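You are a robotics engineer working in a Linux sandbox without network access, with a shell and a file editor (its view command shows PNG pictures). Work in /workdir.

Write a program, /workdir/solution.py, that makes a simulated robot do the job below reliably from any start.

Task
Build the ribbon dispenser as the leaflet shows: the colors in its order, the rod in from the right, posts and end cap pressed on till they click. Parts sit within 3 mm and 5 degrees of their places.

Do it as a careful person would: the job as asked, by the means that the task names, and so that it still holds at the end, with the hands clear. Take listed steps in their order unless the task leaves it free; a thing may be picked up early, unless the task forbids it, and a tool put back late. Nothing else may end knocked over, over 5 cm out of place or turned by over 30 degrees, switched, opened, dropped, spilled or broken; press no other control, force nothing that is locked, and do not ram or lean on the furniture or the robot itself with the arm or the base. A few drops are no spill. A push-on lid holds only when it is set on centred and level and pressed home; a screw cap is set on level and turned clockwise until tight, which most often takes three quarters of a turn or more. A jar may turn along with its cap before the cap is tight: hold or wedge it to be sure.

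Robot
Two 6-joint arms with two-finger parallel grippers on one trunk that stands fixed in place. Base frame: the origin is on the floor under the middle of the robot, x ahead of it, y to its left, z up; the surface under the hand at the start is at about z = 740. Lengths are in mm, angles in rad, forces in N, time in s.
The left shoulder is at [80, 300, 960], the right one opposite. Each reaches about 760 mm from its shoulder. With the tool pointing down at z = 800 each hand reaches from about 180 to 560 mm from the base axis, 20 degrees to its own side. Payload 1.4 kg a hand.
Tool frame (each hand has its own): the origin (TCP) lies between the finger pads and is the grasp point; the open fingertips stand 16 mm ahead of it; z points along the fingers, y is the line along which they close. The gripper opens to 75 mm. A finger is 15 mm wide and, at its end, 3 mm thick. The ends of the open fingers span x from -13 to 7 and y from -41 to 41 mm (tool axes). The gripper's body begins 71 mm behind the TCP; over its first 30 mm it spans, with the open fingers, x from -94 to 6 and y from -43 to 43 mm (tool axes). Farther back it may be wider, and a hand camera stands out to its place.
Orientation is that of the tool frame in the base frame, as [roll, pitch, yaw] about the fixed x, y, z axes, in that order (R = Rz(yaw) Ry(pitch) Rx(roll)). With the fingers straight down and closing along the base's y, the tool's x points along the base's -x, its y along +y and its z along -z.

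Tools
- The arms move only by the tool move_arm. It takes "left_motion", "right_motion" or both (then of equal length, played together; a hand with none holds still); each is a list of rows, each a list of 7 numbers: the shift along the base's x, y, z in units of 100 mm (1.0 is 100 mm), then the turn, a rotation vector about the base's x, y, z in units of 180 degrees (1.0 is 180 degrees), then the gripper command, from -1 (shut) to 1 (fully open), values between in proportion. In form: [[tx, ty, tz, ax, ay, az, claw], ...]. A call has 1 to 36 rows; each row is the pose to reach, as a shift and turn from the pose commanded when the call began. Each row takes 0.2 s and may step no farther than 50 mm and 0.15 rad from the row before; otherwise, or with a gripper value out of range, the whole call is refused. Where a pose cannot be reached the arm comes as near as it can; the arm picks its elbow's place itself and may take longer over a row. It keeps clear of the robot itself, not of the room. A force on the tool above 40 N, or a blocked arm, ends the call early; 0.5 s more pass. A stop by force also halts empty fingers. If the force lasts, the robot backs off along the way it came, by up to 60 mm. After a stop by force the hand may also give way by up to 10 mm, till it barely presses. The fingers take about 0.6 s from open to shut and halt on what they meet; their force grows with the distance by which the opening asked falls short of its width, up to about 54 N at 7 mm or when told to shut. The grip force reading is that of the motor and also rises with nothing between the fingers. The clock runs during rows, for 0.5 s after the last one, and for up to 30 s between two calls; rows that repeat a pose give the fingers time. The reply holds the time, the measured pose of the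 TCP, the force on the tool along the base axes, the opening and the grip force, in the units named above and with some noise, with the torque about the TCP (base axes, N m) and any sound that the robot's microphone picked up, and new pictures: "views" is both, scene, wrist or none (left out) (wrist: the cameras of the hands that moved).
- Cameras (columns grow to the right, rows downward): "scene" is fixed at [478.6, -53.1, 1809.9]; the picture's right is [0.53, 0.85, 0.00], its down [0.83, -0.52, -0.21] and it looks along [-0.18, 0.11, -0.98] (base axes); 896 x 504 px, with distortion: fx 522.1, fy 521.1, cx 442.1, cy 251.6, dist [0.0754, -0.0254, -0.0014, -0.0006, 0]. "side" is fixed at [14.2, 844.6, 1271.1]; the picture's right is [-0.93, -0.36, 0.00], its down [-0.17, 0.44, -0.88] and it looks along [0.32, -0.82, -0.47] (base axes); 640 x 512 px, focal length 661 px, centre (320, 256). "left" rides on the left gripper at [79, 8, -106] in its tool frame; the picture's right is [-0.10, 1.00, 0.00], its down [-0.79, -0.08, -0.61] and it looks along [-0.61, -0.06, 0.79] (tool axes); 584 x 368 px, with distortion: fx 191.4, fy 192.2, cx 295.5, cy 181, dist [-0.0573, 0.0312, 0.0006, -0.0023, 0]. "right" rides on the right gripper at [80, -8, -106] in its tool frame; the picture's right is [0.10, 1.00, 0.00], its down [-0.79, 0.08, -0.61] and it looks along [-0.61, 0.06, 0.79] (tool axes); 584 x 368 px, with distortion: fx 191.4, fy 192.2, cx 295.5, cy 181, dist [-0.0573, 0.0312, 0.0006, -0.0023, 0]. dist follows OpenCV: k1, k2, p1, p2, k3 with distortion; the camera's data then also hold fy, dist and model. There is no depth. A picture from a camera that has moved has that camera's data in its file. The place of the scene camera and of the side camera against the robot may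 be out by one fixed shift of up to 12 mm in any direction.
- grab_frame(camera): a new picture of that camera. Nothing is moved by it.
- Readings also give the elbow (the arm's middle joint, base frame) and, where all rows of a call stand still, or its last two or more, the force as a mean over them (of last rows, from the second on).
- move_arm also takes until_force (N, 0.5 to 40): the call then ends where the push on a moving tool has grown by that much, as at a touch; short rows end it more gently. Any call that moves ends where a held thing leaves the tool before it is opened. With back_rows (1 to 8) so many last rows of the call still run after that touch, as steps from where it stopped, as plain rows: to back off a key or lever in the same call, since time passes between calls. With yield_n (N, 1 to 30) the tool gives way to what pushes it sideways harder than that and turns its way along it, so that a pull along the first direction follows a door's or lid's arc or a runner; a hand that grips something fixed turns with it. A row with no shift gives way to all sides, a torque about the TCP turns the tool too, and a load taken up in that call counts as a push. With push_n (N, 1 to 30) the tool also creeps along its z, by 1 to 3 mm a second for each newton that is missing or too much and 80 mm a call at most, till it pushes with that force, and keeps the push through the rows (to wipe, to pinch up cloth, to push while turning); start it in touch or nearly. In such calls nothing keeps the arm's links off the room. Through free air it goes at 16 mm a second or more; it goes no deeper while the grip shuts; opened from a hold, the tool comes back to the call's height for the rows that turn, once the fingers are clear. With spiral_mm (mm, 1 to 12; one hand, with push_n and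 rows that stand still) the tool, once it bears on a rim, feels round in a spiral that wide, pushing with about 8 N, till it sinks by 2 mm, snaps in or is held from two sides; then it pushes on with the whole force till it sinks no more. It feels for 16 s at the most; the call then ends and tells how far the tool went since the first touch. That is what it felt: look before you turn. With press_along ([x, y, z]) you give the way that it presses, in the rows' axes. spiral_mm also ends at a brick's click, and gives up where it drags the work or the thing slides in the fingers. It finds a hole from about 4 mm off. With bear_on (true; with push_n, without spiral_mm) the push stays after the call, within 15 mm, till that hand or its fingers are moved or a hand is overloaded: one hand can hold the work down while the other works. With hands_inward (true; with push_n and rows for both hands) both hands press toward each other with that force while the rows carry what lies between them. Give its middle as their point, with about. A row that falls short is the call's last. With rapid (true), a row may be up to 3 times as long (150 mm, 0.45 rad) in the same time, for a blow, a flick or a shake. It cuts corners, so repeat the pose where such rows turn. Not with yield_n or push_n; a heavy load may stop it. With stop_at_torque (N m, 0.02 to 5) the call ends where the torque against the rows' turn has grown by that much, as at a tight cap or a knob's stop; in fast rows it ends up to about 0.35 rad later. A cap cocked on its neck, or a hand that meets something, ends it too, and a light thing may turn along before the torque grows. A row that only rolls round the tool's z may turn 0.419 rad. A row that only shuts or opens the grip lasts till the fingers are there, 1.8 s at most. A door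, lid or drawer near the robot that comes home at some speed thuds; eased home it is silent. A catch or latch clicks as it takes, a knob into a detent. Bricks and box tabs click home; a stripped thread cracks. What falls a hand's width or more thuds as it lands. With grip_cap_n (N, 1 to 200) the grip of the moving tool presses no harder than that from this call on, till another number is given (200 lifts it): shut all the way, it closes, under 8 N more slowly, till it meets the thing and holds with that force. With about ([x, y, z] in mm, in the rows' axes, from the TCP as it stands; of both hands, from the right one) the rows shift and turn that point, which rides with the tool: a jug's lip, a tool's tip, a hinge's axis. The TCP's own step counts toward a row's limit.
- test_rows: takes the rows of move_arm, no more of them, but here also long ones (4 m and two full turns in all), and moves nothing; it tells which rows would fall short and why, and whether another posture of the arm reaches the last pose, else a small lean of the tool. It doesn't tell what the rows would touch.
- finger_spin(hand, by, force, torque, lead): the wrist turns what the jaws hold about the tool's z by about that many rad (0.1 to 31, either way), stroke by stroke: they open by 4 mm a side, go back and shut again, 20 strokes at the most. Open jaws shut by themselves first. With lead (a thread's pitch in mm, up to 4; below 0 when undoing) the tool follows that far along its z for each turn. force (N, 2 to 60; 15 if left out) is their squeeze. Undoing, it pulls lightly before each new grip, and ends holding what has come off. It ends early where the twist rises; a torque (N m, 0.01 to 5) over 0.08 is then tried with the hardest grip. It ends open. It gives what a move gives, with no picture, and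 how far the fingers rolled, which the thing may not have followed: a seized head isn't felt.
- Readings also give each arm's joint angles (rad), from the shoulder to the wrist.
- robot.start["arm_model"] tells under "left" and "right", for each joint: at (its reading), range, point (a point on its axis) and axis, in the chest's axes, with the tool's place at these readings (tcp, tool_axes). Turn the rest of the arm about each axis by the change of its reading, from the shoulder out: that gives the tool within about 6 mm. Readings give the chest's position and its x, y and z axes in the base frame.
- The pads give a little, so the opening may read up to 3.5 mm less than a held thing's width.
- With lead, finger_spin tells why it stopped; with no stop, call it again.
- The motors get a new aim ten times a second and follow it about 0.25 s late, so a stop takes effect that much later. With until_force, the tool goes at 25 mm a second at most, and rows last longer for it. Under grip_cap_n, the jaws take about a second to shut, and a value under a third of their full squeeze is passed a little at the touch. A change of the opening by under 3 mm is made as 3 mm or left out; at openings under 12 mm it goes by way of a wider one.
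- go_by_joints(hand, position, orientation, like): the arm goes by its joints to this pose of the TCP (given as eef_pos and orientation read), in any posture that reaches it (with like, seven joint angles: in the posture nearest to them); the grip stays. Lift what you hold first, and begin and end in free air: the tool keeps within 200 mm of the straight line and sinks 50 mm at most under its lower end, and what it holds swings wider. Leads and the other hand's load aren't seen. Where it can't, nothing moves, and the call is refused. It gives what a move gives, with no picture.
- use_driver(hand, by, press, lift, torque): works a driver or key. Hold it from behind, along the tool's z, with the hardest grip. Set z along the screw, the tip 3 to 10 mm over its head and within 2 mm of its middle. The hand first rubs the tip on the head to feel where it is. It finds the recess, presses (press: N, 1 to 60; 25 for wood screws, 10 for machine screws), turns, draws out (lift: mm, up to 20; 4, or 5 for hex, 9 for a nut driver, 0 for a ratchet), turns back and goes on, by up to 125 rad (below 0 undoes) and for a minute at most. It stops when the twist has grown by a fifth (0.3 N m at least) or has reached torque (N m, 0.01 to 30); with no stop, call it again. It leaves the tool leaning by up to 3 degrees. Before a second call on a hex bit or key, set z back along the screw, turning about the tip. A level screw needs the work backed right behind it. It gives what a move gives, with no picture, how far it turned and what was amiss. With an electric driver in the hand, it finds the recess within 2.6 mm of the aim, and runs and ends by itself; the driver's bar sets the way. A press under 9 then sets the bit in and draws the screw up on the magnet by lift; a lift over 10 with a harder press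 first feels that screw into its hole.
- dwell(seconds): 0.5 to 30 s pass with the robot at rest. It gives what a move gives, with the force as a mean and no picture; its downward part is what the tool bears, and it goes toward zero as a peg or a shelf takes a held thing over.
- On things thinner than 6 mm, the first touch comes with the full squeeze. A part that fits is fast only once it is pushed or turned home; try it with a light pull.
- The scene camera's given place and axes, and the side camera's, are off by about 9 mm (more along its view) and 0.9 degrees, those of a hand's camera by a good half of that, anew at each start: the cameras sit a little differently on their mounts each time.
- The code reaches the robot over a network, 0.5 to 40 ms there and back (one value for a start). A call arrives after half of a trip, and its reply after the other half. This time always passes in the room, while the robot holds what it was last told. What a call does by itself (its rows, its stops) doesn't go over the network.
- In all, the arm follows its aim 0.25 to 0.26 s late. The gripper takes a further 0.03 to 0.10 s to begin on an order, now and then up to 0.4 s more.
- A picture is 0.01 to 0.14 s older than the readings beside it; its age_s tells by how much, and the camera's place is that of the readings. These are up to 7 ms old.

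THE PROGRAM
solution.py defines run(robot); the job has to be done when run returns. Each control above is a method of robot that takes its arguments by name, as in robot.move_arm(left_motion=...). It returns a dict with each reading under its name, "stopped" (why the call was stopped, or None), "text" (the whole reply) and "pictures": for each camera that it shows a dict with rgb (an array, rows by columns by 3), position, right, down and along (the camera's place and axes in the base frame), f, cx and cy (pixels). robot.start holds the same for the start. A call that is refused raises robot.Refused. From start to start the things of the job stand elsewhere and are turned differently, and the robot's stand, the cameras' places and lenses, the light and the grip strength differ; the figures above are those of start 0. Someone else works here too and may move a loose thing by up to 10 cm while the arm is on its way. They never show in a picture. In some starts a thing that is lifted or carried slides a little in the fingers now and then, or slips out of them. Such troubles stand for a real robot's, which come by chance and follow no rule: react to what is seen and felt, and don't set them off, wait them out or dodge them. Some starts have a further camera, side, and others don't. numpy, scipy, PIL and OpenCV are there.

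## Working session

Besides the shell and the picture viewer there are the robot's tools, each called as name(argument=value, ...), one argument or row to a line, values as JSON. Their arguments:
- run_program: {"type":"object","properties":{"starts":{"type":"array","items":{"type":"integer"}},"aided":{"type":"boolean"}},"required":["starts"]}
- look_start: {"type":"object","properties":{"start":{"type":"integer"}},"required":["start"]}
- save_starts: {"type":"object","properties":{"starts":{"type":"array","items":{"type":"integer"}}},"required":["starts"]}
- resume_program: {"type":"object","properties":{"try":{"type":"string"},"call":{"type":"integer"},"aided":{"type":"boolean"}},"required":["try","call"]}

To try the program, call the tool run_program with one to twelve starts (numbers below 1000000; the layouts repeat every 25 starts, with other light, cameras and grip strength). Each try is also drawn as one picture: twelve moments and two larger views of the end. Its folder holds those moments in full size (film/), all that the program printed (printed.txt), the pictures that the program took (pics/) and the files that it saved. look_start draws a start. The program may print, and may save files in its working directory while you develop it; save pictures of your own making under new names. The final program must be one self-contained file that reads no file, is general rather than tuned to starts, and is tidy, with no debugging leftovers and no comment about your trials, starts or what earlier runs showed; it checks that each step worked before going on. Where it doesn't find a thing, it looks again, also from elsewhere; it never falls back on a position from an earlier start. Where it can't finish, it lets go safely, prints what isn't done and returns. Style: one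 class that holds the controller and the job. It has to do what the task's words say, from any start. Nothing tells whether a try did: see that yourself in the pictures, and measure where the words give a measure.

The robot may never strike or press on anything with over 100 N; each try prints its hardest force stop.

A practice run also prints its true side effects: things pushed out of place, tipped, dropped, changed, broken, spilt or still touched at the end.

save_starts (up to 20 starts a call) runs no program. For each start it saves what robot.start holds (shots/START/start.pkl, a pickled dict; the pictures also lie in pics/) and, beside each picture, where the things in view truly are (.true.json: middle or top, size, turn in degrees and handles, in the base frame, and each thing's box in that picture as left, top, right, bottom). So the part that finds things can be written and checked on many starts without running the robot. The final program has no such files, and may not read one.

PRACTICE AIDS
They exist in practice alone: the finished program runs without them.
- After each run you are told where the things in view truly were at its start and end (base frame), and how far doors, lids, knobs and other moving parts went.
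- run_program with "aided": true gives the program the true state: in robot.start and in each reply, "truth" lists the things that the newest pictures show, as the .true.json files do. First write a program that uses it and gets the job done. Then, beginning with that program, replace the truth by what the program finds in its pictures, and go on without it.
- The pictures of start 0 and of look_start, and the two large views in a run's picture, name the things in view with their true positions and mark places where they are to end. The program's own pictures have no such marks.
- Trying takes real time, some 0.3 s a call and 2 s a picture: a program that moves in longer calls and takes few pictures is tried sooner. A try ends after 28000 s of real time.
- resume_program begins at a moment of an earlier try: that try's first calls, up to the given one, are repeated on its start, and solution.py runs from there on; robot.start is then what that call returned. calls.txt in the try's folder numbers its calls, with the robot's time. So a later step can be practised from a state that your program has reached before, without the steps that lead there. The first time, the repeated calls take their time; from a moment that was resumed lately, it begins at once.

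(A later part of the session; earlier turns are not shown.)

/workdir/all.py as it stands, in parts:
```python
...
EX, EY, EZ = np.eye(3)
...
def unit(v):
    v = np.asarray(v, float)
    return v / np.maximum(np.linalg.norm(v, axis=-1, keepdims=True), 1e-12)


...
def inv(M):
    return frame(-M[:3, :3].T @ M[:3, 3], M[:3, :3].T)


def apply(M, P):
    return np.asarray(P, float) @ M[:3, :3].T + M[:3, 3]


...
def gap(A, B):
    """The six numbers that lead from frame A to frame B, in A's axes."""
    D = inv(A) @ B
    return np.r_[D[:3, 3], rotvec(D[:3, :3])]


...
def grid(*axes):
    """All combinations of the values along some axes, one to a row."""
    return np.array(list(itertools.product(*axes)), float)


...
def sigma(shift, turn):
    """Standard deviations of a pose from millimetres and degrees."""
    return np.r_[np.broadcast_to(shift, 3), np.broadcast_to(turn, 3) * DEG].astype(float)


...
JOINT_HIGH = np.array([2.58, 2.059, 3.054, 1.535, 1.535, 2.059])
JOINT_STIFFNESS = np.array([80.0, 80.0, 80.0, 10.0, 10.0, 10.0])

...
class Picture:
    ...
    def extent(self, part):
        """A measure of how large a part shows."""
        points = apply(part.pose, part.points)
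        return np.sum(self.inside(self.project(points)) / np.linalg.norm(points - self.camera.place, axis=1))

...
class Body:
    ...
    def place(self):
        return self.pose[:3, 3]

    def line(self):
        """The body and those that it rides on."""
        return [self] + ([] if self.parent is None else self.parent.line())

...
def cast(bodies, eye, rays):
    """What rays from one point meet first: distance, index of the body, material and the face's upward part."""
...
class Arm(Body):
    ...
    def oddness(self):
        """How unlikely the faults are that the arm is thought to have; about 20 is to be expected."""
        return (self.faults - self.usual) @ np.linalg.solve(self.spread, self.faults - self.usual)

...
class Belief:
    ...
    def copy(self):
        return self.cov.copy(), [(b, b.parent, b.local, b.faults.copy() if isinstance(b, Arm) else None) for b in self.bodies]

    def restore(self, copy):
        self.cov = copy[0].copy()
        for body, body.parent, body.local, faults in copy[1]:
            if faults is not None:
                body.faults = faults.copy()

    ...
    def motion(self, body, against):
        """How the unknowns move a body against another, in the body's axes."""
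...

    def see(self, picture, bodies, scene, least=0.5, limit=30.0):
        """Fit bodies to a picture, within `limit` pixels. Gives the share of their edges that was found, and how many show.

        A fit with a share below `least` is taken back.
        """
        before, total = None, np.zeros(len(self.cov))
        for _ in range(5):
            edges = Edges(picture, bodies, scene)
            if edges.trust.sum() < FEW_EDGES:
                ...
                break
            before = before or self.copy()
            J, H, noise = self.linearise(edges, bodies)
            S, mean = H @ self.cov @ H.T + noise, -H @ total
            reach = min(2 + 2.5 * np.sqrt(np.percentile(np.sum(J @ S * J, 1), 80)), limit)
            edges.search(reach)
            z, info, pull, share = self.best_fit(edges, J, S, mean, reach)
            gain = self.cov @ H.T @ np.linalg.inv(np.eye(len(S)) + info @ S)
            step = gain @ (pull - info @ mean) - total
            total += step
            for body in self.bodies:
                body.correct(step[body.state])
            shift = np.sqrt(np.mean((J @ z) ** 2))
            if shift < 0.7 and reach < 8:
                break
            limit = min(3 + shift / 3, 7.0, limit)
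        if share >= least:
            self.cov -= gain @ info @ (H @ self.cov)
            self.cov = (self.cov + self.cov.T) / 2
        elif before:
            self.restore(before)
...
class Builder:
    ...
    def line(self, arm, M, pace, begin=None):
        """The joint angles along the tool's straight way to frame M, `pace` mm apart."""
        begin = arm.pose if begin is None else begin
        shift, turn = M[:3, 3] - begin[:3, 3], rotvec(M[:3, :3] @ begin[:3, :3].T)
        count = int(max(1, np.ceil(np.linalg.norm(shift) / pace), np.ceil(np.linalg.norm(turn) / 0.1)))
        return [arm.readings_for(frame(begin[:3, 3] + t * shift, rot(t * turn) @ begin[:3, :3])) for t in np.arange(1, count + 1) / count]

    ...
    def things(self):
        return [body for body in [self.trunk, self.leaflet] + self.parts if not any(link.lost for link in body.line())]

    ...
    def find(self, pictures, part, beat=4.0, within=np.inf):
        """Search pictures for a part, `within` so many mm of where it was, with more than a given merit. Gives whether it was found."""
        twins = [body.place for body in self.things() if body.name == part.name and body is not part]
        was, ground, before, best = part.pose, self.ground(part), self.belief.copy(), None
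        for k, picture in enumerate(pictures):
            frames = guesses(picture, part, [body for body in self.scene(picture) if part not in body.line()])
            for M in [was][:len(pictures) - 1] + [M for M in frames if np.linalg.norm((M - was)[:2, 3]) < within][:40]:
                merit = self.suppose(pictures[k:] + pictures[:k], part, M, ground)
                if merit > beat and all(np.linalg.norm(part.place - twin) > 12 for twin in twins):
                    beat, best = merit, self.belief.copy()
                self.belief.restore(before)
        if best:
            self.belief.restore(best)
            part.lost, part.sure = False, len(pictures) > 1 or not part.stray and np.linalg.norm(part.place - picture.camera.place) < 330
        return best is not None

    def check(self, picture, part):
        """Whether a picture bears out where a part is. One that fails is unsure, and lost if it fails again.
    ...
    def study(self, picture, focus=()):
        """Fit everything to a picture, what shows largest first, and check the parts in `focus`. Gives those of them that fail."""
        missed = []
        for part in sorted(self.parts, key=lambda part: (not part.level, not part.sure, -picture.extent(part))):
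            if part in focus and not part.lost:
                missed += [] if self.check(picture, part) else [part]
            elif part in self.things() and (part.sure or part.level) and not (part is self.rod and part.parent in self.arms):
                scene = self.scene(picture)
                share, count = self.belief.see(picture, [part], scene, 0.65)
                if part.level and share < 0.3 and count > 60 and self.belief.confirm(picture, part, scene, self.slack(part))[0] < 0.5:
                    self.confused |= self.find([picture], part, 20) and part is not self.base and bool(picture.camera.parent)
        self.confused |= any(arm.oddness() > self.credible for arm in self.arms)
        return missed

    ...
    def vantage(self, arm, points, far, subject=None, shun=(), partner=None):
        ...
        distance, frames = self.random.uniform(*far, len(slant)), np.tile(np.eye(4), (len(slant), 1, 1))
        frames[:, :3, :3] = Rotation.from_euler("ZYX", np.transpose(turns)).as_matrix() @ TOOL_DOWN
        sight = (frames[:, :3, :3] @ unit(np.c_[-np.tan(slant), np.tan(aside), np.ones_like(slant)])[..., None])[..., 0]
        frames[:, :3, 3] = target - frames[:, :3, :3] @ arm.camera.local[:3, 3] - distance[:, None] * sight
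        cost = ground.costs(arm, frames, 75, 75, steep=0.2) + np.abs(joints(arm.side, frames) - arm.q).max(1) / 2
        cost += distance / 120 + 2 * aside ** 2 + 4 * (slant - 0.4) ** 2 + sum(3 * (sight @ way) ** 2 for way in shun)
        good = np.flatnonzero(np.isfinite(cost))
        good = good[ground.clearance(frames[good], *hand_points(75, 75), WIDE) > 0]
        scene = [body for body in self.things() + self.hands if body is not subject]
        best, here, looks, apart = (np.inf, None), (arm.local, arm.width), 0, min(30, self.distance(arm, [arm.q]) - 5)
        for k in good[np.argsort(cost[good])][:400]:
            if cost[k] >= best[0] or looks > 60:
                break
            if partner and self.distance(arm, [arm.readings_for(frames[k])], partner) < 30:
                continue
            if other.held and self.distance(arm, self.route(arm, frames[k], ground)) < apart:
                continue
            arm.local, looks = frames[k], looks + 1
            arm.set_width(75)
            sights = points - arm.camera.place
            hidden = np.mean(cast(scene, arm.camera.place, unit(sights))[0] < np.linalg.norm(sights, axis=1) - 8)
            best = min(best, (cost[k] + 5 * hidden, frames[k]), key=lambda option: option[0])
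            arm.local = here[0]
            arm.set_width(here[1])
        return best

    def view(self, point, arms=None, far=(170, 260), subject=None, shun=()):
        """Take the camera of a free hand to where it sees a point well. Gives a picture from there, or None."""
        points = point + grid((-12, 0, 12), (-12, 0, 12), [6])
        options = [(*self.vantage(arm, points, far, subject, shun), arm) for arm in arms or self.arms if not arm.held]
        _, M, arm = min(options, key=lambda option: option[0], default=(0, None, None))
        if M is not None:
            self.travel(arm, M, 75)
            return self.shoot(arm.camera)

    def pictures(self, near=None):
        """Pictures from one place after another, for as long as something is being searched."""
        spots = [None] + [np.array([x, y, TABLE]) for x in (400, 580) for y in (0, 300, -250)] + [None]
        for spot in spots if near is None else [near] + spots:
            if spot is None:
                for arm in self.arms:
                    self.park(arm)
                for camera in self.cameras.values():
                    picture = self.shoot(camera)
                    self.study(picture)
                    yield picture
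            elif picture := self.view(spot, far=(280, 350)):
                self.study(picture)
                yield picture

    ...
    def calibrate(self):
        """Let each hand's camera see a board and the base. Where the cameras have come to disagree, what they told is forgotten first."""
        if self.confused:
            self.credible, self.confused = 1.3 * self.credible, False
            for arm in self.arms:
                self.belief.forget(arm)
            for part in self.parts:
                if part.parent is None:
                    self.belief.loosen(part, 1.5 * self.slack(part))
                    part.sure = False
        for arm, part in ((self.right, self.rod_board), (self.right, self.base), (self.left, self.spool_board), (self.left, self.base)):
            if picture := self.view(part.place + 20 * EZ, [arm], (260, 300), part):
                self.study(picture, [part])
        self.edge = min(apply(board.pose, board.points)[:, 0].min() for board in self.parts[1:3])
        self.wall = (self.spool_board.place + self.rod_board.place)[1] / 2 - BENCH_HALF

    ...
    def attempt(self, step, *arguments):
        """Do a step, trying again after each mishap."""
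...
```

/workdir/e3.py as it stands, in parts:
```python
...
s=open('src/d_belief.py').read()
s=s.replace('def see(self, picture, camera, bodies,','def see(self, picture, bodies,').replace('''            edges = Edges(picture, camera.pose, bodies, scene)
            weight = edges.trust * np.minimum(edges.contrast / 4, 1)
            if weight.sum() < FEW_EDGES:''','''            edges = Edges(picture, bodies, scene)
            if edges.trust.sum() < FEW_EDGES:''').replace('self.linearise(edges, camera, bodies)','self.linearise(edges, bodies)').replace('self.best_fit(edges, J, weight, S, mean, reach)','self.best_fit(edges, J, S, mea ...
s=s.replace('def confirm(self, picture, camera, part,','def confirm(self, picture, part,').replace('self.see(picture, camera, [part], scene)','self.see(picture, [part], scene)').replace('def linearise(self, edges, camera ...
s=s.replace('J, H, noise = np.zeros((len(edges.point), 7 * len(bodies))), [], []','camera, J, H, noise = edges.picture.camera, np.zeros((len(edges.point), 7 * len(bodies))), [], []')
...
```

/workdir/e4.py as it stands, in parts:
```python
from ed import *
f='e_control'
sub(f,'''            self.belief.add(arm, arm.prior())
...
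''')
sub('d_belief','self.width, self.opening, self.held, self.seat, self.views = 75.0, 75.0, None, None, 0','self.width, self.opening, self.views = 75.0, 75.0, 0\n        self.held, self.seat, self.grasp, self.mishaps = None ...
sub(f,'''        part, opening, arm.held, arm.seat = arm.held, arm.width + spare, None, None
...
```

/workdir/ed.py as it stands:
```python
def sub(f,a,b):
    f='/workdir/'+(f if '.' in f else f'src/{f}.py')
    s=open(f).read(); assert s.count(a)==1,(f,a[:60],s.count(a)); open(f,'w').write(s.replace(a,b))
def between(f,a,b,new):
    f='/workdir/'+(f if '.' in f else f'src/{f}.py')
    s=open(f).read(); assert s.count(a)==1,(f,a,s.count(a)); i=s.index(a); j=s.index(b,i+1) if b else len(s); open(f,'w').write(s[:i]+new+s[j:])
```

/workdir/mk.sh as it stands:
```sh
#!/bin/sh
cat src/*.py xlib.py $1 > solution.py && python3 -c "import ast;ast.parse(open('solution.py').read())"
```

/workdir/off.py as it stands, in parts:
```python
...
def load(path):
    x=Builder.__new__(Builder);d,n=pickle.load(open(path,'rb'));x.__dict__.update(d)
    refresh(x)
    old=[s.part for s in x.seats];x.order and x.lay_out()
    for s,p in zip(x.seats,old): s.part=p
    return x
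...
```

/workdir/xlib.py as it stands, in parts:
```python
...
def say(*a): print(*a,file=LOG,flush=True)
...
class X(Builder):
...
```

View /workdir/tmp/a.png

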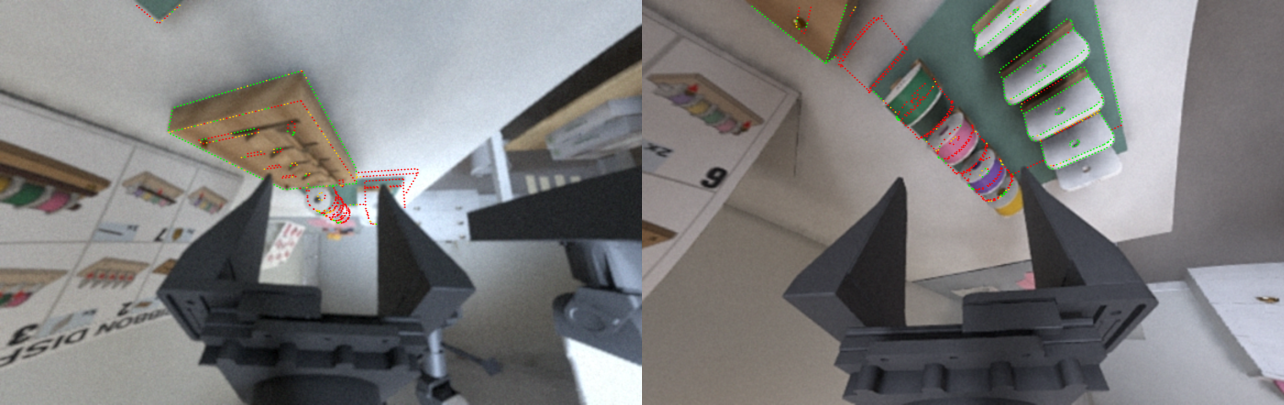

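```bash
cd /workdir && cat > /tmp/e.py <<'E'
from ed import *
sub('d_belief','''    def see(self, picture, bodies, scene, least=0.5, limit=30.0):''','''    def fuse(self, body, camera, local):
        """Take in that a body's frame in a camera's is `local`, unless that is too unlikely. Gives whether it was taken in."""
        before, total = self.copy(), np.zeros(len(self.cov))
        for _ in range(3):
            H = self.motion(body, camera)
            miss, S = gap(body.pose, camera.pose @ local) + H @ total, H @ self.cov @ H.T + np.diag(sigma(1.5, 0.4) ** 2)
            gain = self.cov @ H.T @ np.linalg.inv(S)
            total += self.correct(gain @ miss - total)
        if likely := miss @ np.linalg.solve(S, miss) < 25:
            self.cov -= gain @ S @ gain.T
        else:
            self.restore(before)
        return likely

    def correct(self, step):
        for body in self.bodies:
            body.correct(step[body.state])
        return step

    def see(self, picture, bodies, scene, least=0.5, limit=30.0):''')
sub('d_belief','''            step = gain @ (pull - info @ mean) - total
            total += step
            for body in self.bodies:
                body.correct(step[body.state])
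''','''            total += self.correct(gain @ (pull - info @ mean) - total)
''')
sub('e_control','''                if merit > beat and all(np.linalg.norm(part.place - twin) > 12 for twin in twins):
                    beat, best = merit, self.belief.copy()
                self.belief.restore(before)
        if best:
            self.belief.restore(best)
''','''                if merit > beat and all(np.linalg.norm(part.place - twin) > 12 for twin in twins):
                    beat, best, seen = merit, self.belief.copy(), inv(picture.camera.pose) @ part.pose
                self.belief.restore(before)
        if best:
            if not part.level or part.lost or not self.belief.fuse(part, picture.camera, seen):
                self.confused |= part.sure and part in (self.spool_board, self.rod_board)
                self.belief.restore(best)
''')
sub('e_control','''                    self.confused |= self.find([picture], part, 20) and part is not self.base and bool(picture.camera.parent)
''','''                    self.find([picture], part, 20)
''')
sub('e_control','''            elif part in self.things() and (part.sure or part.level) and not''','''            elif part in self.things() and part.sure and not''')
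sub('e_control','''        for part in sorted(self.parts, key=lambda part: (not part.level, not part.sure, -picture.extent(part))):
            if part in focus and not part.lost:
                missed += [] if self.check(picture, part) else [part]
            elif part in self.things() and part.sure and not''','''        for part in sorted(self.parts, key=lambda part: (not part.level, not part.sure, -picture.extent(part))):
            if part in focus and not part.lost:
                missed += [] if self.check(picture, part) else [part]
            elif part in self.things() and all(link.sure for link in part.line() if link in self.parts) and not''')
sub('e_control','''            sights = points - arm.camera.place
            hidden = np.mean(cast(scene, arm.camera.place, unit(sights))[0] < np.linalg.norm(sights, axis=1) - 8)
''','''            sights, seen = points - arm.camera.place, apply(inv(arm.camera.pose), points)
            outside = np.any(np.abs(seen[:, :2]) > seen[:, 2:] * HAND_FIELD, 1)
            hidden = np.mean(outside | (cast(scene, arm.camera.place, unit(sights))[0] < np.linalg.norm(sights, axis=1) - 8))
''')
sub('b_arm','''JOINT_STIFFNESS =''','''HAND_FIELD = np.array([1.4, 0.88])
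JOINT_STIFFNESS =''')
sub('e_control','''        scene = [body for body in self.things() + self.hands if body is not subject]
''','''        scene = [body for body in self.things() + self.hands if subject not in body.line()]
''')
sub('e_control','''    def view(self, point, arms=None, far=(170, 260), subject=None, shun=()):
        """Take the camera of a free hand to where it sees a point well. Gives a picture from there, or None."""
        points = point + grid((-12, 0, 12), (-12, 0, 12), [6])
''','''    def view(self, point, arms=None, far=(170, 260), subject=None, shun=(EX / 2, EY / 2), size=12):
        """Take the camera of a free hand to where it sees all within `size` of a point well. Gives a picture from there, or None."""
        points = point + grid((-size, 0, size), (-size, 0, size), [6])
''')
sub('e_control','''            if picture := self.view(part.place + 20 * EZ, [arm], (260, 300), part):
''','''            if picture := self.view(part.place + 20 * EZ, [arm], (260, 325), part, (1.5 * EX, 1.5 * EY), 100):
''')
sub('e_control','''np.linalg.norm(part.place - picture.camera.place) < 330''','''np.linalg.norm(part.place - picture.camera.place) < 370''')
sub('e_control','''            elif picture := self.view(spot, far=(280, 350)):''','''            elif picture := self.view(spot, far=(280, 350), shun=(EX, EY), size=120):''')
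E
python3 /tmp/e.py && cat > x8.py <<'E'

def assemble(s):
    if s.confused: say('CONFUSED');s.calibrate()
    T={}
    for f in sorted(glob.glob('snap*.pkl')):
        for t in pickle.load(open(f,'rb'))[3] or []: T.setdefault(t['name'],{})[tuple(t['centre'])]=t
    out=[]
    for p,n in ((s.base,'dispenser base'),(s.spool_board,'spool board'),(s.rod_board,'rod board')):
        out.append((p.place[:2]-list(T[n])[0][:2]).round().astype(int).tolist() if n in T else '?')
    for p in s.posts:
        s.attempt(s.locate,p);out.append(int(min(np.linalg.norm(p.place-c) for c in T['brass guide post'])))
    say('RESULT',out,[round(a.oddness()) for a in s.arms],s.order,s.shots)
X.assemble=assemble
E
./mk.sh x8.py
```

```text
(no output)
```

run_program(
  starts=[4,14,16,0,7,34,19,25],
  aided=true,
)

```text
start 4: the program ran to its end; ended at 102 s after 33 calls; force stops 0; side effects: none; picture: runs/022_start4/film.png
truly, at the start (base frame, mm): dispenser base middle [495.0, 178.0, 758.0], turned 101.0 degrees; white divider middle [363.0, 549.0, 779.0], turned -87.0 degrees; white divider middle [365.0, 503.0, 779.0], turned -87.0 degrees; white divider middle [367.0, 457.0, 779.0], turned -87.0 degrees; white divider middle [370.0, 411.0, 779.0], turned -87.0 degrees; white divider middle [372.0, 365.0, 779.0], turned -87.0 degrees; pink ribbon spool middle [485.0, 431.0, 776.0], turned 3.0 degrees; green ribbon spool middle [488.0, 367.0, 776.0], turned 3.0 degrees; yellow ribbon spool middle [478.0, 559.0, 776.0], turned 3.0 degrees; purple ribbon spool middle [482.0, 495.0, 776.0], turned 3.0 degrees; spool rod middle [521.0, -125.0, 764.0], turned -161.0 degrees; dark guide bar middle [459.0, -145.0, 760.0], turned -71.0 degrees; rod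 end cap middle [412.0, -241.0, 759.0], turned 19.0 degrees; brass guide post middle [381.0, -80.0, 756.0], turned -52.0 degrees; brass guide post middle [387.0, -147.0, 756.0], turned 155.0 degrees; rod board middle [454.0, -147.0, 752.0], turned -71.0 degrees
truly, at the end (base frame, mm): dispenser base middle [495.0, 178.0, 758.0], turned 101.0 degrees; white divider middle [363.0, 549.0, 779.0], turned -87.0 degrees; white divider middle [365.0, 503.0, 779.0], turned -87.0 degrees; white divider middle [367.0, 457.0, 779.0], turned -87.0 degrees; white divider middle [370.0, 411.0, 779.0], turned -87.0 degrees; white divider middle [372.0, 365.0, 779.0], turned -87.0 degrees; pink ribbon spool middle [485.0, 431.0, 776.0], turned 3.0 degrees; green ribbon spool middle [488.0, 367.0, 776.0], turned 3.0 degrees; yellow ribbon spool middle [478.0, 559.0, 776.0], turned 3.0 degrees; purple ribbon spool middle [482.0, 495.0, 776.0], turned 3.0 degrees; spool rod middle [521.0, -125.0, 764.0], turned -161.0 degrees; dark guide bar middle [459.0, -145.0, 760.0], turned -71.0 degrees; rod end cap middle [412.0, -241.0, 759.0], turned 19.0 degrees; brass guide post middle [381.0, -80.0, 756.0], turned -52.0 degrees; brass guide post middle [387.0, -147.0, 756.0], turned 155.0 degrees; rod board middle [454.0, -147.0, 752.0], turned -71.0 degrees

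start 14: the program ran to its end; ended at 3 s after 3 calls; force stops 0; side effects: none; picture: runs/022_start14/film.png
truly, at the start (base frame, mm): dispenser base middle [331.0, 151.0, 758.0], turned -159.0 degrees; white divider middle [259.0, 568.0, 779.0], turned -82.0 degrees; white divider middle [265.0, 522.0, 779.0], turned -82.0 degrees; white divider middle [271.0, 477.0, 779.0], turned -82.0 degrees; white divider middle [277.0, 431.0, 779.0], turned -82.0 degrees; white divider middle [284.0, 386.0, 779.0], turned -82.0 degrees; pink ribbon spool middle [390.0, 461.0, 776.0], turned 8.0 degrees; green ribbon spool middle [399.0, 397.0, 776.0], turned 8.0 degrees; yellow ribbon spool middle [373.0, 587.0, 776.0], turned 8.0 degrees; purple ribbon spool middle [382.0, 524.0, 776.0], turned 8.0 degrees; spool rod middle [436.0, -111.0, 764.0], turned 180.0 degrees; dark guide bar middle [370.0, -109.0, 760.0], turned -90.0 degrees; rod end cap middle [294.0, -184.0, 759.0], turned 0.0 degrees; brass guide post middle [276.0, 0.0, 756.0], turned -153.0 degrees; brass guide post middle [323.0, -65.0, 756.0], turned -90.0 degrees; rod board middle [365.0, -109.0, 752.0], turned -90.0 degrees
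truly, at the end (base frame, mm): dispenser base middle [331.0, 151.0, 758.0], turned -159.0 degrees; white divider middle [259.0, 568.0, 779.0], turned -82.0 degrees; white divider middle [265.0, 522.0, 779.0], turned -82.0 degrees; white divider middle [271.0, 477.0, 779.0], turned -82.0 degrees; white divider middle [277.0, 431.0, 779.0], turned -82.0 degrees; white divider middle [284.0, 386.0, 779.0], turned -82.0 degrees; pink ribbon spool middle [390.0, 461.0, 776.0], turned 8.0 degrees; green ribbon spool middle [399.0, 397.0, 776.0], turned 8.0 degrees; yellow ribbon spool middle [373.0, 587.0, 776.0], turned 8.0 degrees; purple ribbon spool middle [382.0, 524.0, 776.0], turned 8.0 degrees; spool rod middle [436.0, -111.0, 764.0], turned 180.0 degrees; dark guide bar middle [370.0, -109.0, 760.0], turned -90.0 degrees; rod end cap middle [294.0, -184.0, 759.0], turned 0.0 degrees; brass guide post middle [276.0, 0.0, 756.0], turned -153.0 degrees; brass guide post middle [323.0, -65.0, 756.0], turned -90.0 degrees; spool board middle [326.0, 484.0, 750.0], turned -82.0 degrees
    return umr_maximum(a, axis, None, out, keepdims, initial, where)
ValueError: zero-size array to reduction operation maximum which has no identity

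start 16: the program ran to its end; ended at 50 s after 17 calls; force stops 0; side effects: none; picture: runs/022_start16/film.png
truly, at the start (base frame, mm): dispenser base middle [355.0, -37.0, 758.0], turned 67.0 degrees; white divider middle [335.0, 377.0, 779.0], turned -97.0 degrees; white divider middle [330.0, 331.0, 779.0], turned -97.0 degrees; white divider middle [325.0, 285.0, 779.0], turned -97.0 degrees; white divider middle [319.0, 239.0, 779.0], turned -97.0 degrees; white divider middle [314.0, 194.0, 779.0], turned -97.0 degrees; pink ribbon spool middle [436.0, 240.0, 776.0], turned -7.0 degrees; green ribbon spool middle [429.0, 176.0, 776.0], turned -7.0 degrees; yellow ribbon spool middle [451.0, 367.0, 776.0], turned -7.0 degrees; purple ribbon spool middle [443.0, 304.0, 776.0], turned -7.0 degrees; spool rod middle [482.0, -331.0, 764.0], turned 173.0 degrees; dark guide bar middle [418.0, -322.0, 760.0], turned -97.0 degrees; rod end cap middle [333.0, -387.0, 759.0], turned -7.0 degrees; brass guide post middle [353.0, -233.0, 763.0], turned 83.0 degrees; brass guide post middle [346.0, -269.0, 756.0], turned 125.0 degrees; spool board middle [379.0, 279.0, 750.0], turned -97.0 degrees
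truly, at the end (base frame, mm): dispenser base middle [355.0, -37.0, 758.0], turned 67.0 degrees; white divider middle [335.0, 377.0, 779.0], turned -97.0 degrees; white divider middle [330.0, 331.0, 779.0], turned -97.0 degrees; white divider middle [325.0, 285.0, 779.0], turned -97.0 degrees; white divider middle [319.0, 239.0, 779.0], turned -97.0 degrees; white divider middle [314.0, 194.0, 779.0], turned -97.0 degrees; pink ribbon spool middle [436.0, 240.0, 776.0], turned -7.0 degrees; green ribbon spool middle [429.0, 176.0, 776.0], turned -7.0 degrees; yellow ribbon spool middle [451.0, 367.0, 776.0], turned -7.0 degrees; purple ribbon spool middle [443.0, 304.0, 776.0], turned -7.0 degrees; spool rod middle [482.0, -331.0, 764.0], turned 173.0 degrees; dark guide bar middle [418.0, -322.0, 760.0], turned -97.0 degrees; rod end cap middle [333.0, -387.0, 759.0], turned -7.0 degrees; brass guide post middle [353.0, -233.0, 763.0], turned 83.0 degrees; brass guide post middle [346.0, -269.0, 756.0], turned 125.0 degrees; rod board middle [413.0, -321.0, 752.0], turned -97.0 degrees

start 0: the program ran to its end; ended at 43 s after 16 calls; force stops 0; side effects: none; picture: runs/022_start0/film.png
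truly, at the start (base frame, mm): dispenser base middle [324.0, 21.0, 758.0], turned -7.0 degrees; white divider middle [262.0, 417.0, 779.0], turned -79.0 degrees; white divider middle [271.0, 371.0, 779.0], turned -79.0 degrees; white divider middle [280.0, 326.0, 779.0], turned -79.0 degrees; white divider middle [289.0, 281.0, 779.0], turned -79.0 degrees; white divider middle [298.0, 236.0, 779.0], turned -79.0 degrees; pink ribbon spool middle [400.0, 318.0, 776.0], turned 11.0 degrees; green ribbon spool middle [413.0, 255.0, 776.0], turned 11.0 degrees; yellow ribbon spool middle [375.0, 443.0, 776.0], turned 11.0 degrees; purple ribbon spool middle [388.0, 380.0, 776.0], turned 11.0 degrees; spool rod middle [441.0, -265.0, 764.0], turned -174.0 degrees; dark guide bar middle [375.0, -270.0, 760.0], turned -84.0 degrees; rod end cap middle [307.0, -352.0, 759.0], turned 6.0 degrees; brass guide post middle [273.0, -201.0, 756.0], turned 145.0 degrees; brass guide post middle [306.0, -282.0, 756.0], turned -117.0 degrees; spool board middle [334.0, 337.0, 750.0], turned -79.0 degrees
truly, at the end (base frame, mm): dispenser base middle [324.0, 21.0, 758.0], turned -7.0 degrees; white divider middle [262.0, 417.0, 779.0], turned -79.0 degrees; white divider middle [271.0, 371.0, 779.0], turned -79.0 degrees; white divider middle [280.0, 326.0, 779.0], turned -79.0 degrees; white divider middle [289.0, 281.0, 779.0], turned -79.0 degrees; white divider middle [298.0, 236.0, 779.0], turned -79.0 degrees; pink ribbon spool middle [400.0, 318.0, 776.0], turned 11.0 degrees; green ribbon spool middle [413.0, 255.0, 776.0], turned 11.0 degrees; yellow ribbon spool middle [375.0, 443.0, 776.0], turned 11.0 degrees; purple ribbon spool middle [388.0, 380.0, 776.0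], turned 11.0 degrees; spool rod middle [441.0, -265.0, 764.0], turned -174.0 degrees; dark guide bar middle [375.0, -270.0, 760.0], turned -84.0 degrees; rod end cap middle [307.0, -352.0, 759.0], turned 6.0 degrees; brass guide post middle [273.0, -201.0, 756.0], turned 145.0 degrees; brass guide post middle [306.0, -282.0, 756.0], turned -117.0 degrees; rod board middle [370.0, -271.0, 752.0], turned -84.0 degrees

start 7: the program ran to its end; ended at 53 s after 16 calls; force stops 0; side effects: none; picture: runs/022_start7/film.png
truly, at the start (base frame, mm): dispenser base middle [365.0, 118.0, 758.0], turned -177.0 degrees; white divider middle [333.0, 476.0, 779.0], turned -98.0 degrees; white divider middle [327.0, 431.0, 779.0], turned -98.0 degrees; white divider middle [320.0, 385.0, 779.0], turned -98.0 degrees; white divider middle [314.0, 340.0, 779.0], turned -98.0 degrees; white divider middle [308.0, 294.0, 779.0], turned -98.0 degrees; pink ribbon spool middle [431.0, 338.0, 776.0], turned -8.0 degrees; green ribbon spool middle [423.0, 275.0, 776.0], turned -8.0 degrees; yellow ribbon spool middle [448.0, 465.0, 776.0], turned -8.0 degrees; purple ribbon spool middle [440.0, 402.0, 776.0], turned -8.0 degrees; spool rod middle [485.0, -234.0, 764.0], turned -175.0 degrees; dark guide bar middle [419.0, -239.0, 760.0], turned -85.0 degrees; rod end cap middle [350.0, -320.0, 759.0], turned 5.0 degrees; brass guide post middle [270.0, -163.0, 748.0], turned 141.0 degrees; brass guide post middle [340.0, -203.0, 756.0], turned -4.0 degrees; rod board middle [414.0, -239.0, 752.0], turned -85.0 degrees
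truly, at the end (base frame, mm): dispenser base middle [365.0, 118.0, 758.0], turned -177.0 degrees; white divider middle [333.0, 476.0, 779.0], turned -98.0 degrees; white divider middle [327.0, 431.0, 779.0], turned -98.0 degrees; white divider middle [320.0, 385.0, 779.0], turned -98.0 degrees; white divider middle [314.0, 340.0, 779.0], turned -98.0 degrees; white divider middle [308.0, 294.0, 779.0], turned -98.0 degrees; pink ribbon spool middle [431.0, 338.0, 776.0], turned -8.0 degrees; green ribbon spool middle [423.0, 275.0, 776.0], turned -8.0 degrees; yellow ribbon spool middle [448.0, 465.0, 776.0], turned -8.0 degrees; purple ribbon spool middle [440.0, 402.0, 776.0], turned -8.0 degrees; spool rod middle [485.0, -234.0, 764.0], turned -175.0 degrees; dark guide bar middle [419.0, -239.0, 760.0], turned -85.0 degrees; rod end cap middle [350.0, -320.0, 759.0], turned 5.0 degrees; brass guide post middle [270.0, -163.0, 748.0], turned 141.0 degrees; brass guide post middle [340.0, -203.0, 756.0], turned -4.0 degrees; rod board middle [414.0, -239.0, 752.0], turned -85.0 degrees

start 34: the program ran to its end; ended at 54 s after 17 calls; force stops 0; side effects: none; picture: runs/022_start34/film.png
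truly, at the start (base frame, mm): dispenser base middle [494.0, 25.0, 758.0], turned 146.0 degrees; white divider middle [326.0, 392.0, 779.0], turned -87.0 degrees; white divider middle [328.0, 346.0, 779.0], turned -87.0 degrees; white divider middle [331.0, 300.0, 779.0], turned -87.0 degrees; white divider middle [334.0, 254.0, 779.0], turned -87.0 degrees; white divider middle [336.0, 208.0, 779.0], turned -87.0 degrees; pink ribbon spool middle [449.0, 274.0, 776.0], turned 3.0 degrees; green ribbon spool middle [452.0, 210.0, 776.0], turned 3.0 degrees; yellow ribbon spool middle [441.0, 402.0, 776.0], turned 3.0 degrees; purple ribbon spool middle [445.0, 338.0, 776.0], turned 3.0 degrees; spool rod middle [518.0, -291.0, 764.0], turned -168.0 degrees; dark guide bar middle [454.0, -303.0, 760.0], turned -78.0 degrees; rod end cap middle [395.0, -391.0, 759.0], turned 12.0 degrees; brass guide post middle [341.0, -237.0, 756.0], turned 115.0 degrees; brass guide post middle [378.0, -288.0, 756.0], turned -86.0 degrees; spool board middle [386.0, 303.0, 750.0], turned -87.0 degrees
truly, at the end (base frame, mm): dispenser base middle [494.0, 25.0, 758.0], turned 146.0 degrees; white divider middle [326.0, 392.0, 779.0], turned -87.0 degrees; white divider middle [328.0, 346.0, 779.0], turned -87.0 degrees; white divider middle [331.0, 300.0, 779.0], turned -87.0 degrees; white divider middle [334.0, 254.0, 779.0], turned -87.0 degrees; white divider middle [336.0, 208.0, 779.0], turned -87.0 degrees; pink ribbon spool middle [449.0, 274.0, 776.0], turned 3.0 degrees; green ribbon spool middle [452.0, 210.0, 776.0], turned 3.0 degrees; yellow ribbon spool middle [441.0, 402.0, 776.0], turned 3.0 degrees; purple ribbon spool middle [445.0, 338.0, 776.0], turned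 3.0 degrees; spool rod middle [518.0, -291.0, 764.0], turned -168.0 degrees; dark guide bar middle [454.0, -303.0, 760.0], turned -78.0 degrees; rod end cap middle [395.0, -391.0, 759.0], turned 12.0 degrees; brass guide post middle [341.0, -237.0, 756.0], turned 115.0 degrees; brass guide post middle [378.0, -288.0, 756.0], turned -86.0 degrees; dispenser leaflet middle [745.0, 25.0, 873.0], turned -89.0 degrees

start 19: the program ran to its end; ended at 2 s after 3 calls; force stops 0; side effects: none; picture: runs/022_start19/film.png
truly, at the start (base frame, mm): dispenser base middle [536.0, 67.0, 758.0], turned 148.0 degrees; white divider middle [493.0, 458.0, 779.0], turned -98.0 degrees; white divider middle [487.0, 412.0, 779.0], turned -98.0 degrees; white divider middle [480.0, 367.0, 779.0], turned -98.0 degrees; white divider middle [473.0, 321.0, 779.0], turned -98.0 degrees; white divider middle [467.0, 276.0, 779.0], turned -98.0 degrees; pink ribbon spool middle [590.0, 318.0, 776.0], turned -8.0 degrees; green ribbon spool middle [581.0, 255.0, 776.0], turned -8.0 degrees; yellow ribbon spool middle [609.0, 445.0, 776.0], turned -8.0 degrees; purple ribbon spool middle [599.0, 382.0, 776.0], turned -8.0 degrees; spool rod middle [617.0, -220.0, 764.0], turned -171.0 degrees; dark guide bar middle [552.0, -229.0, 760.0], turned -81.0 degrees; rod end cap middle [490.0, -315.0, 759.0], turned 9.0 degrees; brass guide post middle [466.0, -162.0, 763.0], turned 99.0 degrees; brass guide post middle [477.0, -215.0, 756.0], turned 136.0 degrees; rod board middle [547.0, -230.0, 752.0], turned -81.0 degrees
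truly, at the end (base frame, mm): dispenser base middle [536.0, 67.0, 758.0], turned 148.0 degrees; white divider middle [493.0, 458.0, 779.0], turned -98.0 degrees; white divider middle [487.0, 412.0, 779.0], turned -98.0 degrees; white divider middle [480.0, 367.0, 779.0], turned -98.0 degrees; white divider middle [473.0, 321.0, 779.0], turned -98.0 degrees; white divider middle [467.0, 276.0, 779.0], turned -98.0 degrees; pink ribbon spool middle [590.0, 318.0, 776.0], turned -8.0 degrees; green ribbon spool middle [581.0, 255.0, 776.0], turned -8.0 degrees; yellow ribbon spool middle [609.0, 445.0, 776.0], turned -8.0 degrees; purple ribbon spool middle [599.0, 382.0, 776.0], turned -8.0 degrees; spool rod middle [617.0, -220.0, 764.0], turned -171.0 degrees; dark guide bar middle [552.0, -229.0, 760.0], turned -81.0 degrees; rod end cap middle [490.0, -315.0, 759.0], turned 9.0 degrees; brass guide post middle [466.0, -162.0, 763.0], turned 99.0 degrees; brass guide post middle [477.0, -215.0, 756.0], turned 136.0 degrees; rod board middle [547.0, -230.0, 752.0], turned -81.0 degrees
    return umr_maximum(a, axis, None, out, keepdims, initial, where)
ValueError: zero-size array to reduction operation maximum which has no identity

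start 25: the program ran to its end; ended at 47 s after 16 calls; force stops 0; side effects: none; picture: runs/022_start25/film.png
truly, at the start (base frame, mm): dispenser base middle [324.0, 21.0, 758.0], turned -7.0 degrees; white divider middle [262.0, 417.0, 779.0], turned -79.0 degrees; white divider middle [271.0, 371.0, 779.0], turned -79.0 degrees; white divider middle [280.0, 326.0, 779.0], turned -79.0 degrees; white divider middle [289.0, 281.0, 779.0], turned -79.0 degrees; white divider middle [298.0, 236.0, 779.0], turned -79.0 degrees; pink ribbon spool middle [400.0, 318.0, 776.0], turned 11.0 degrees; green ribbon spool middle [413.0, 255.0, 776.0], turned 11.0 degrees; yellow ribbon spool middle [375.0, 443.0, 776.0], turned 11.0 degrees; purple ribbon spool middle [388.0, 380.0, 776.0], turned 11.0 degrees; spool rod middle [441.0, -265.0, 764.0], turned -174.0 degrees; dark guide bar middle [375.0, -270.0, 760.0], turned -84.0 degrees; rod end cap middle [307.0, -352.0, 759.0], turned 6.0 degrees; brass guide post middle [273.0, -201.0, 756.0], turned 145.0 degrees; brass guide post middle [306.0, -282.0, 756.0], turned -117.0 degrees; spool board middle [334.0, 337.0, 750.0], turned -79.0 degrees
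truly, at the end (base frame, mm): dispenser base middle [324.0, 21.0, 758.0], turned -7.0 degrees; white divider middle [262.0, 417.0, 779.0], turned -79.0 degrees; white divider middle [271.0, 371.0, 779.0], turned -79.0 degrees; white divider middle [280.0, 326.0, 779.0], turned -79.0 degrees; white divider middle [289.0, 281.0, 779.0], turned -79.0 degrees; white divider middle [298.0, 236.0, 779.0], turned -79.0 degrees; pink ribbon spool middle [400.0, 318.0, 776.0], turned 11.0 degrees; green ribbon spool middle [413.0, 255.0, 776.0], turned 11.0 degrees; yellow ribbon spool middle [375.0, 443.0, 776.0], turned 11.0 degrees; purple ribbon spool middle [388.0, 380.0, 776.0], turned 11.0 degrees; spool rod middle [441.0, -265.0, 764.0], turned -174.0 degrees; dark guide bar middle [375.0, -270.0, 760.0], turned -84.0 degrees; rod end cap middle [307.0, -352.0, 759.0], turned 6.0 degrees; brass guide post middle [273.0, -201.0, 756.0], turned 145.0 degrees; brass guide post middle [306.0, -282.0, 756.0], turned -117.0 degrees; rod board middle [370.0, -271.0, 752.0], turned -84.0 degrees
```

```bash
cd /workdir && grep -h "RESULT\|CONFUSED\|CRASH" runs/022_*/log.txt | cut -c1-400; echo; grep -A25 CRASH runs/022_start14/log.txt | cut -c1-200 | tail -30; wc -l src/*.py xlib.py
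```

```text
RESULT [[5, -1], [3, 0], [7, -1], 6, 6] [6, 23] ['pink', 'green', 'yellow', 'purple'] 7
CRASH 328, in run
RESULT [[-3, -2], [-2, -1], [-5, -3], 4, 4] [6, 18] ['pink', 'green', 'yellow', 'purple'] 7
CRASH 328, in run
RESULT [[-3, 0], [-1, 1], [-4, 0], 3, 2] [7, 12] ['pink', 'green', 'yellow', 'purple'] 7
RESULT [[-2, 0], [-2, 0], [-3, -1], 2, 259] [12, 22] ['pink', 'green', 'yellow', 'purple'] 7
RESULT [[0, 3], [1, 3], [0, 1], 1, 1] [12, 10] ['pink', 'green', 'yellow', 'purple'] 13
RESULT [[-3, -3], [-2, -2], [-5, -4], 4, 4] [30, 23] ['pink', 'green', 'yellow', 'purple'] 7

CRASH 328, in run
    else: x.build()
          ~~~~~~~^^
  File "solution.py", line 2184, in build
    self.attempt(self.survey)
    ~~~~~~~~~~~~^^^^^^^^^^^^^
  File "solution.py", line 2293, in attempt
    return super().attempt(step,*a)
           ~~~~~~~~~~~~~~~^^^^^^^^^
  File "solution.py", line 2176, in attempt
    return step(*arguments)
  File "solution.py", line 1663, in survey
    for picture in self.pictures():
                   ~~~~~~~~~~~~~^^
  File "solution.py", line 1618, in pictures
    self.study(picture)
    ~~~~~~~~~~^^^^^^^^^
  File "solution.py", line 2266, in study
    SC.clear();r=super().study(picture,focus);s.dump(picture)
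                                              ~~~~~~^^^^^^^^^
  File "solution.py", line 2263, in dump
    sc=s.scene(picture);E=Edges(picture,[b for b in sc if b.state is not None and b not in s.arms and b is not s.leaflet]+[picture.hands[1]],sc);E.search(3)
                                                                                                                                                 ~~~~~~~~^^^
  File "solution.py", line 554, in search
    end = np.ceil(reach + self.girth.max()) + 2
                          ~~~~~~~~~~~~~~^^
   109 src/a_geo.py
    59 src/b_arm.py
   199 src/b_shapes.py
   215 src/c_view.py
   133 src/c_wfind.py
   132 src/c_wparts.py
   281 src/d_belief.py
   105 src/d_ground.py
   733 src/e_control.py
   239 src/f_job.py
   126 xlib.py
  2331 total
```

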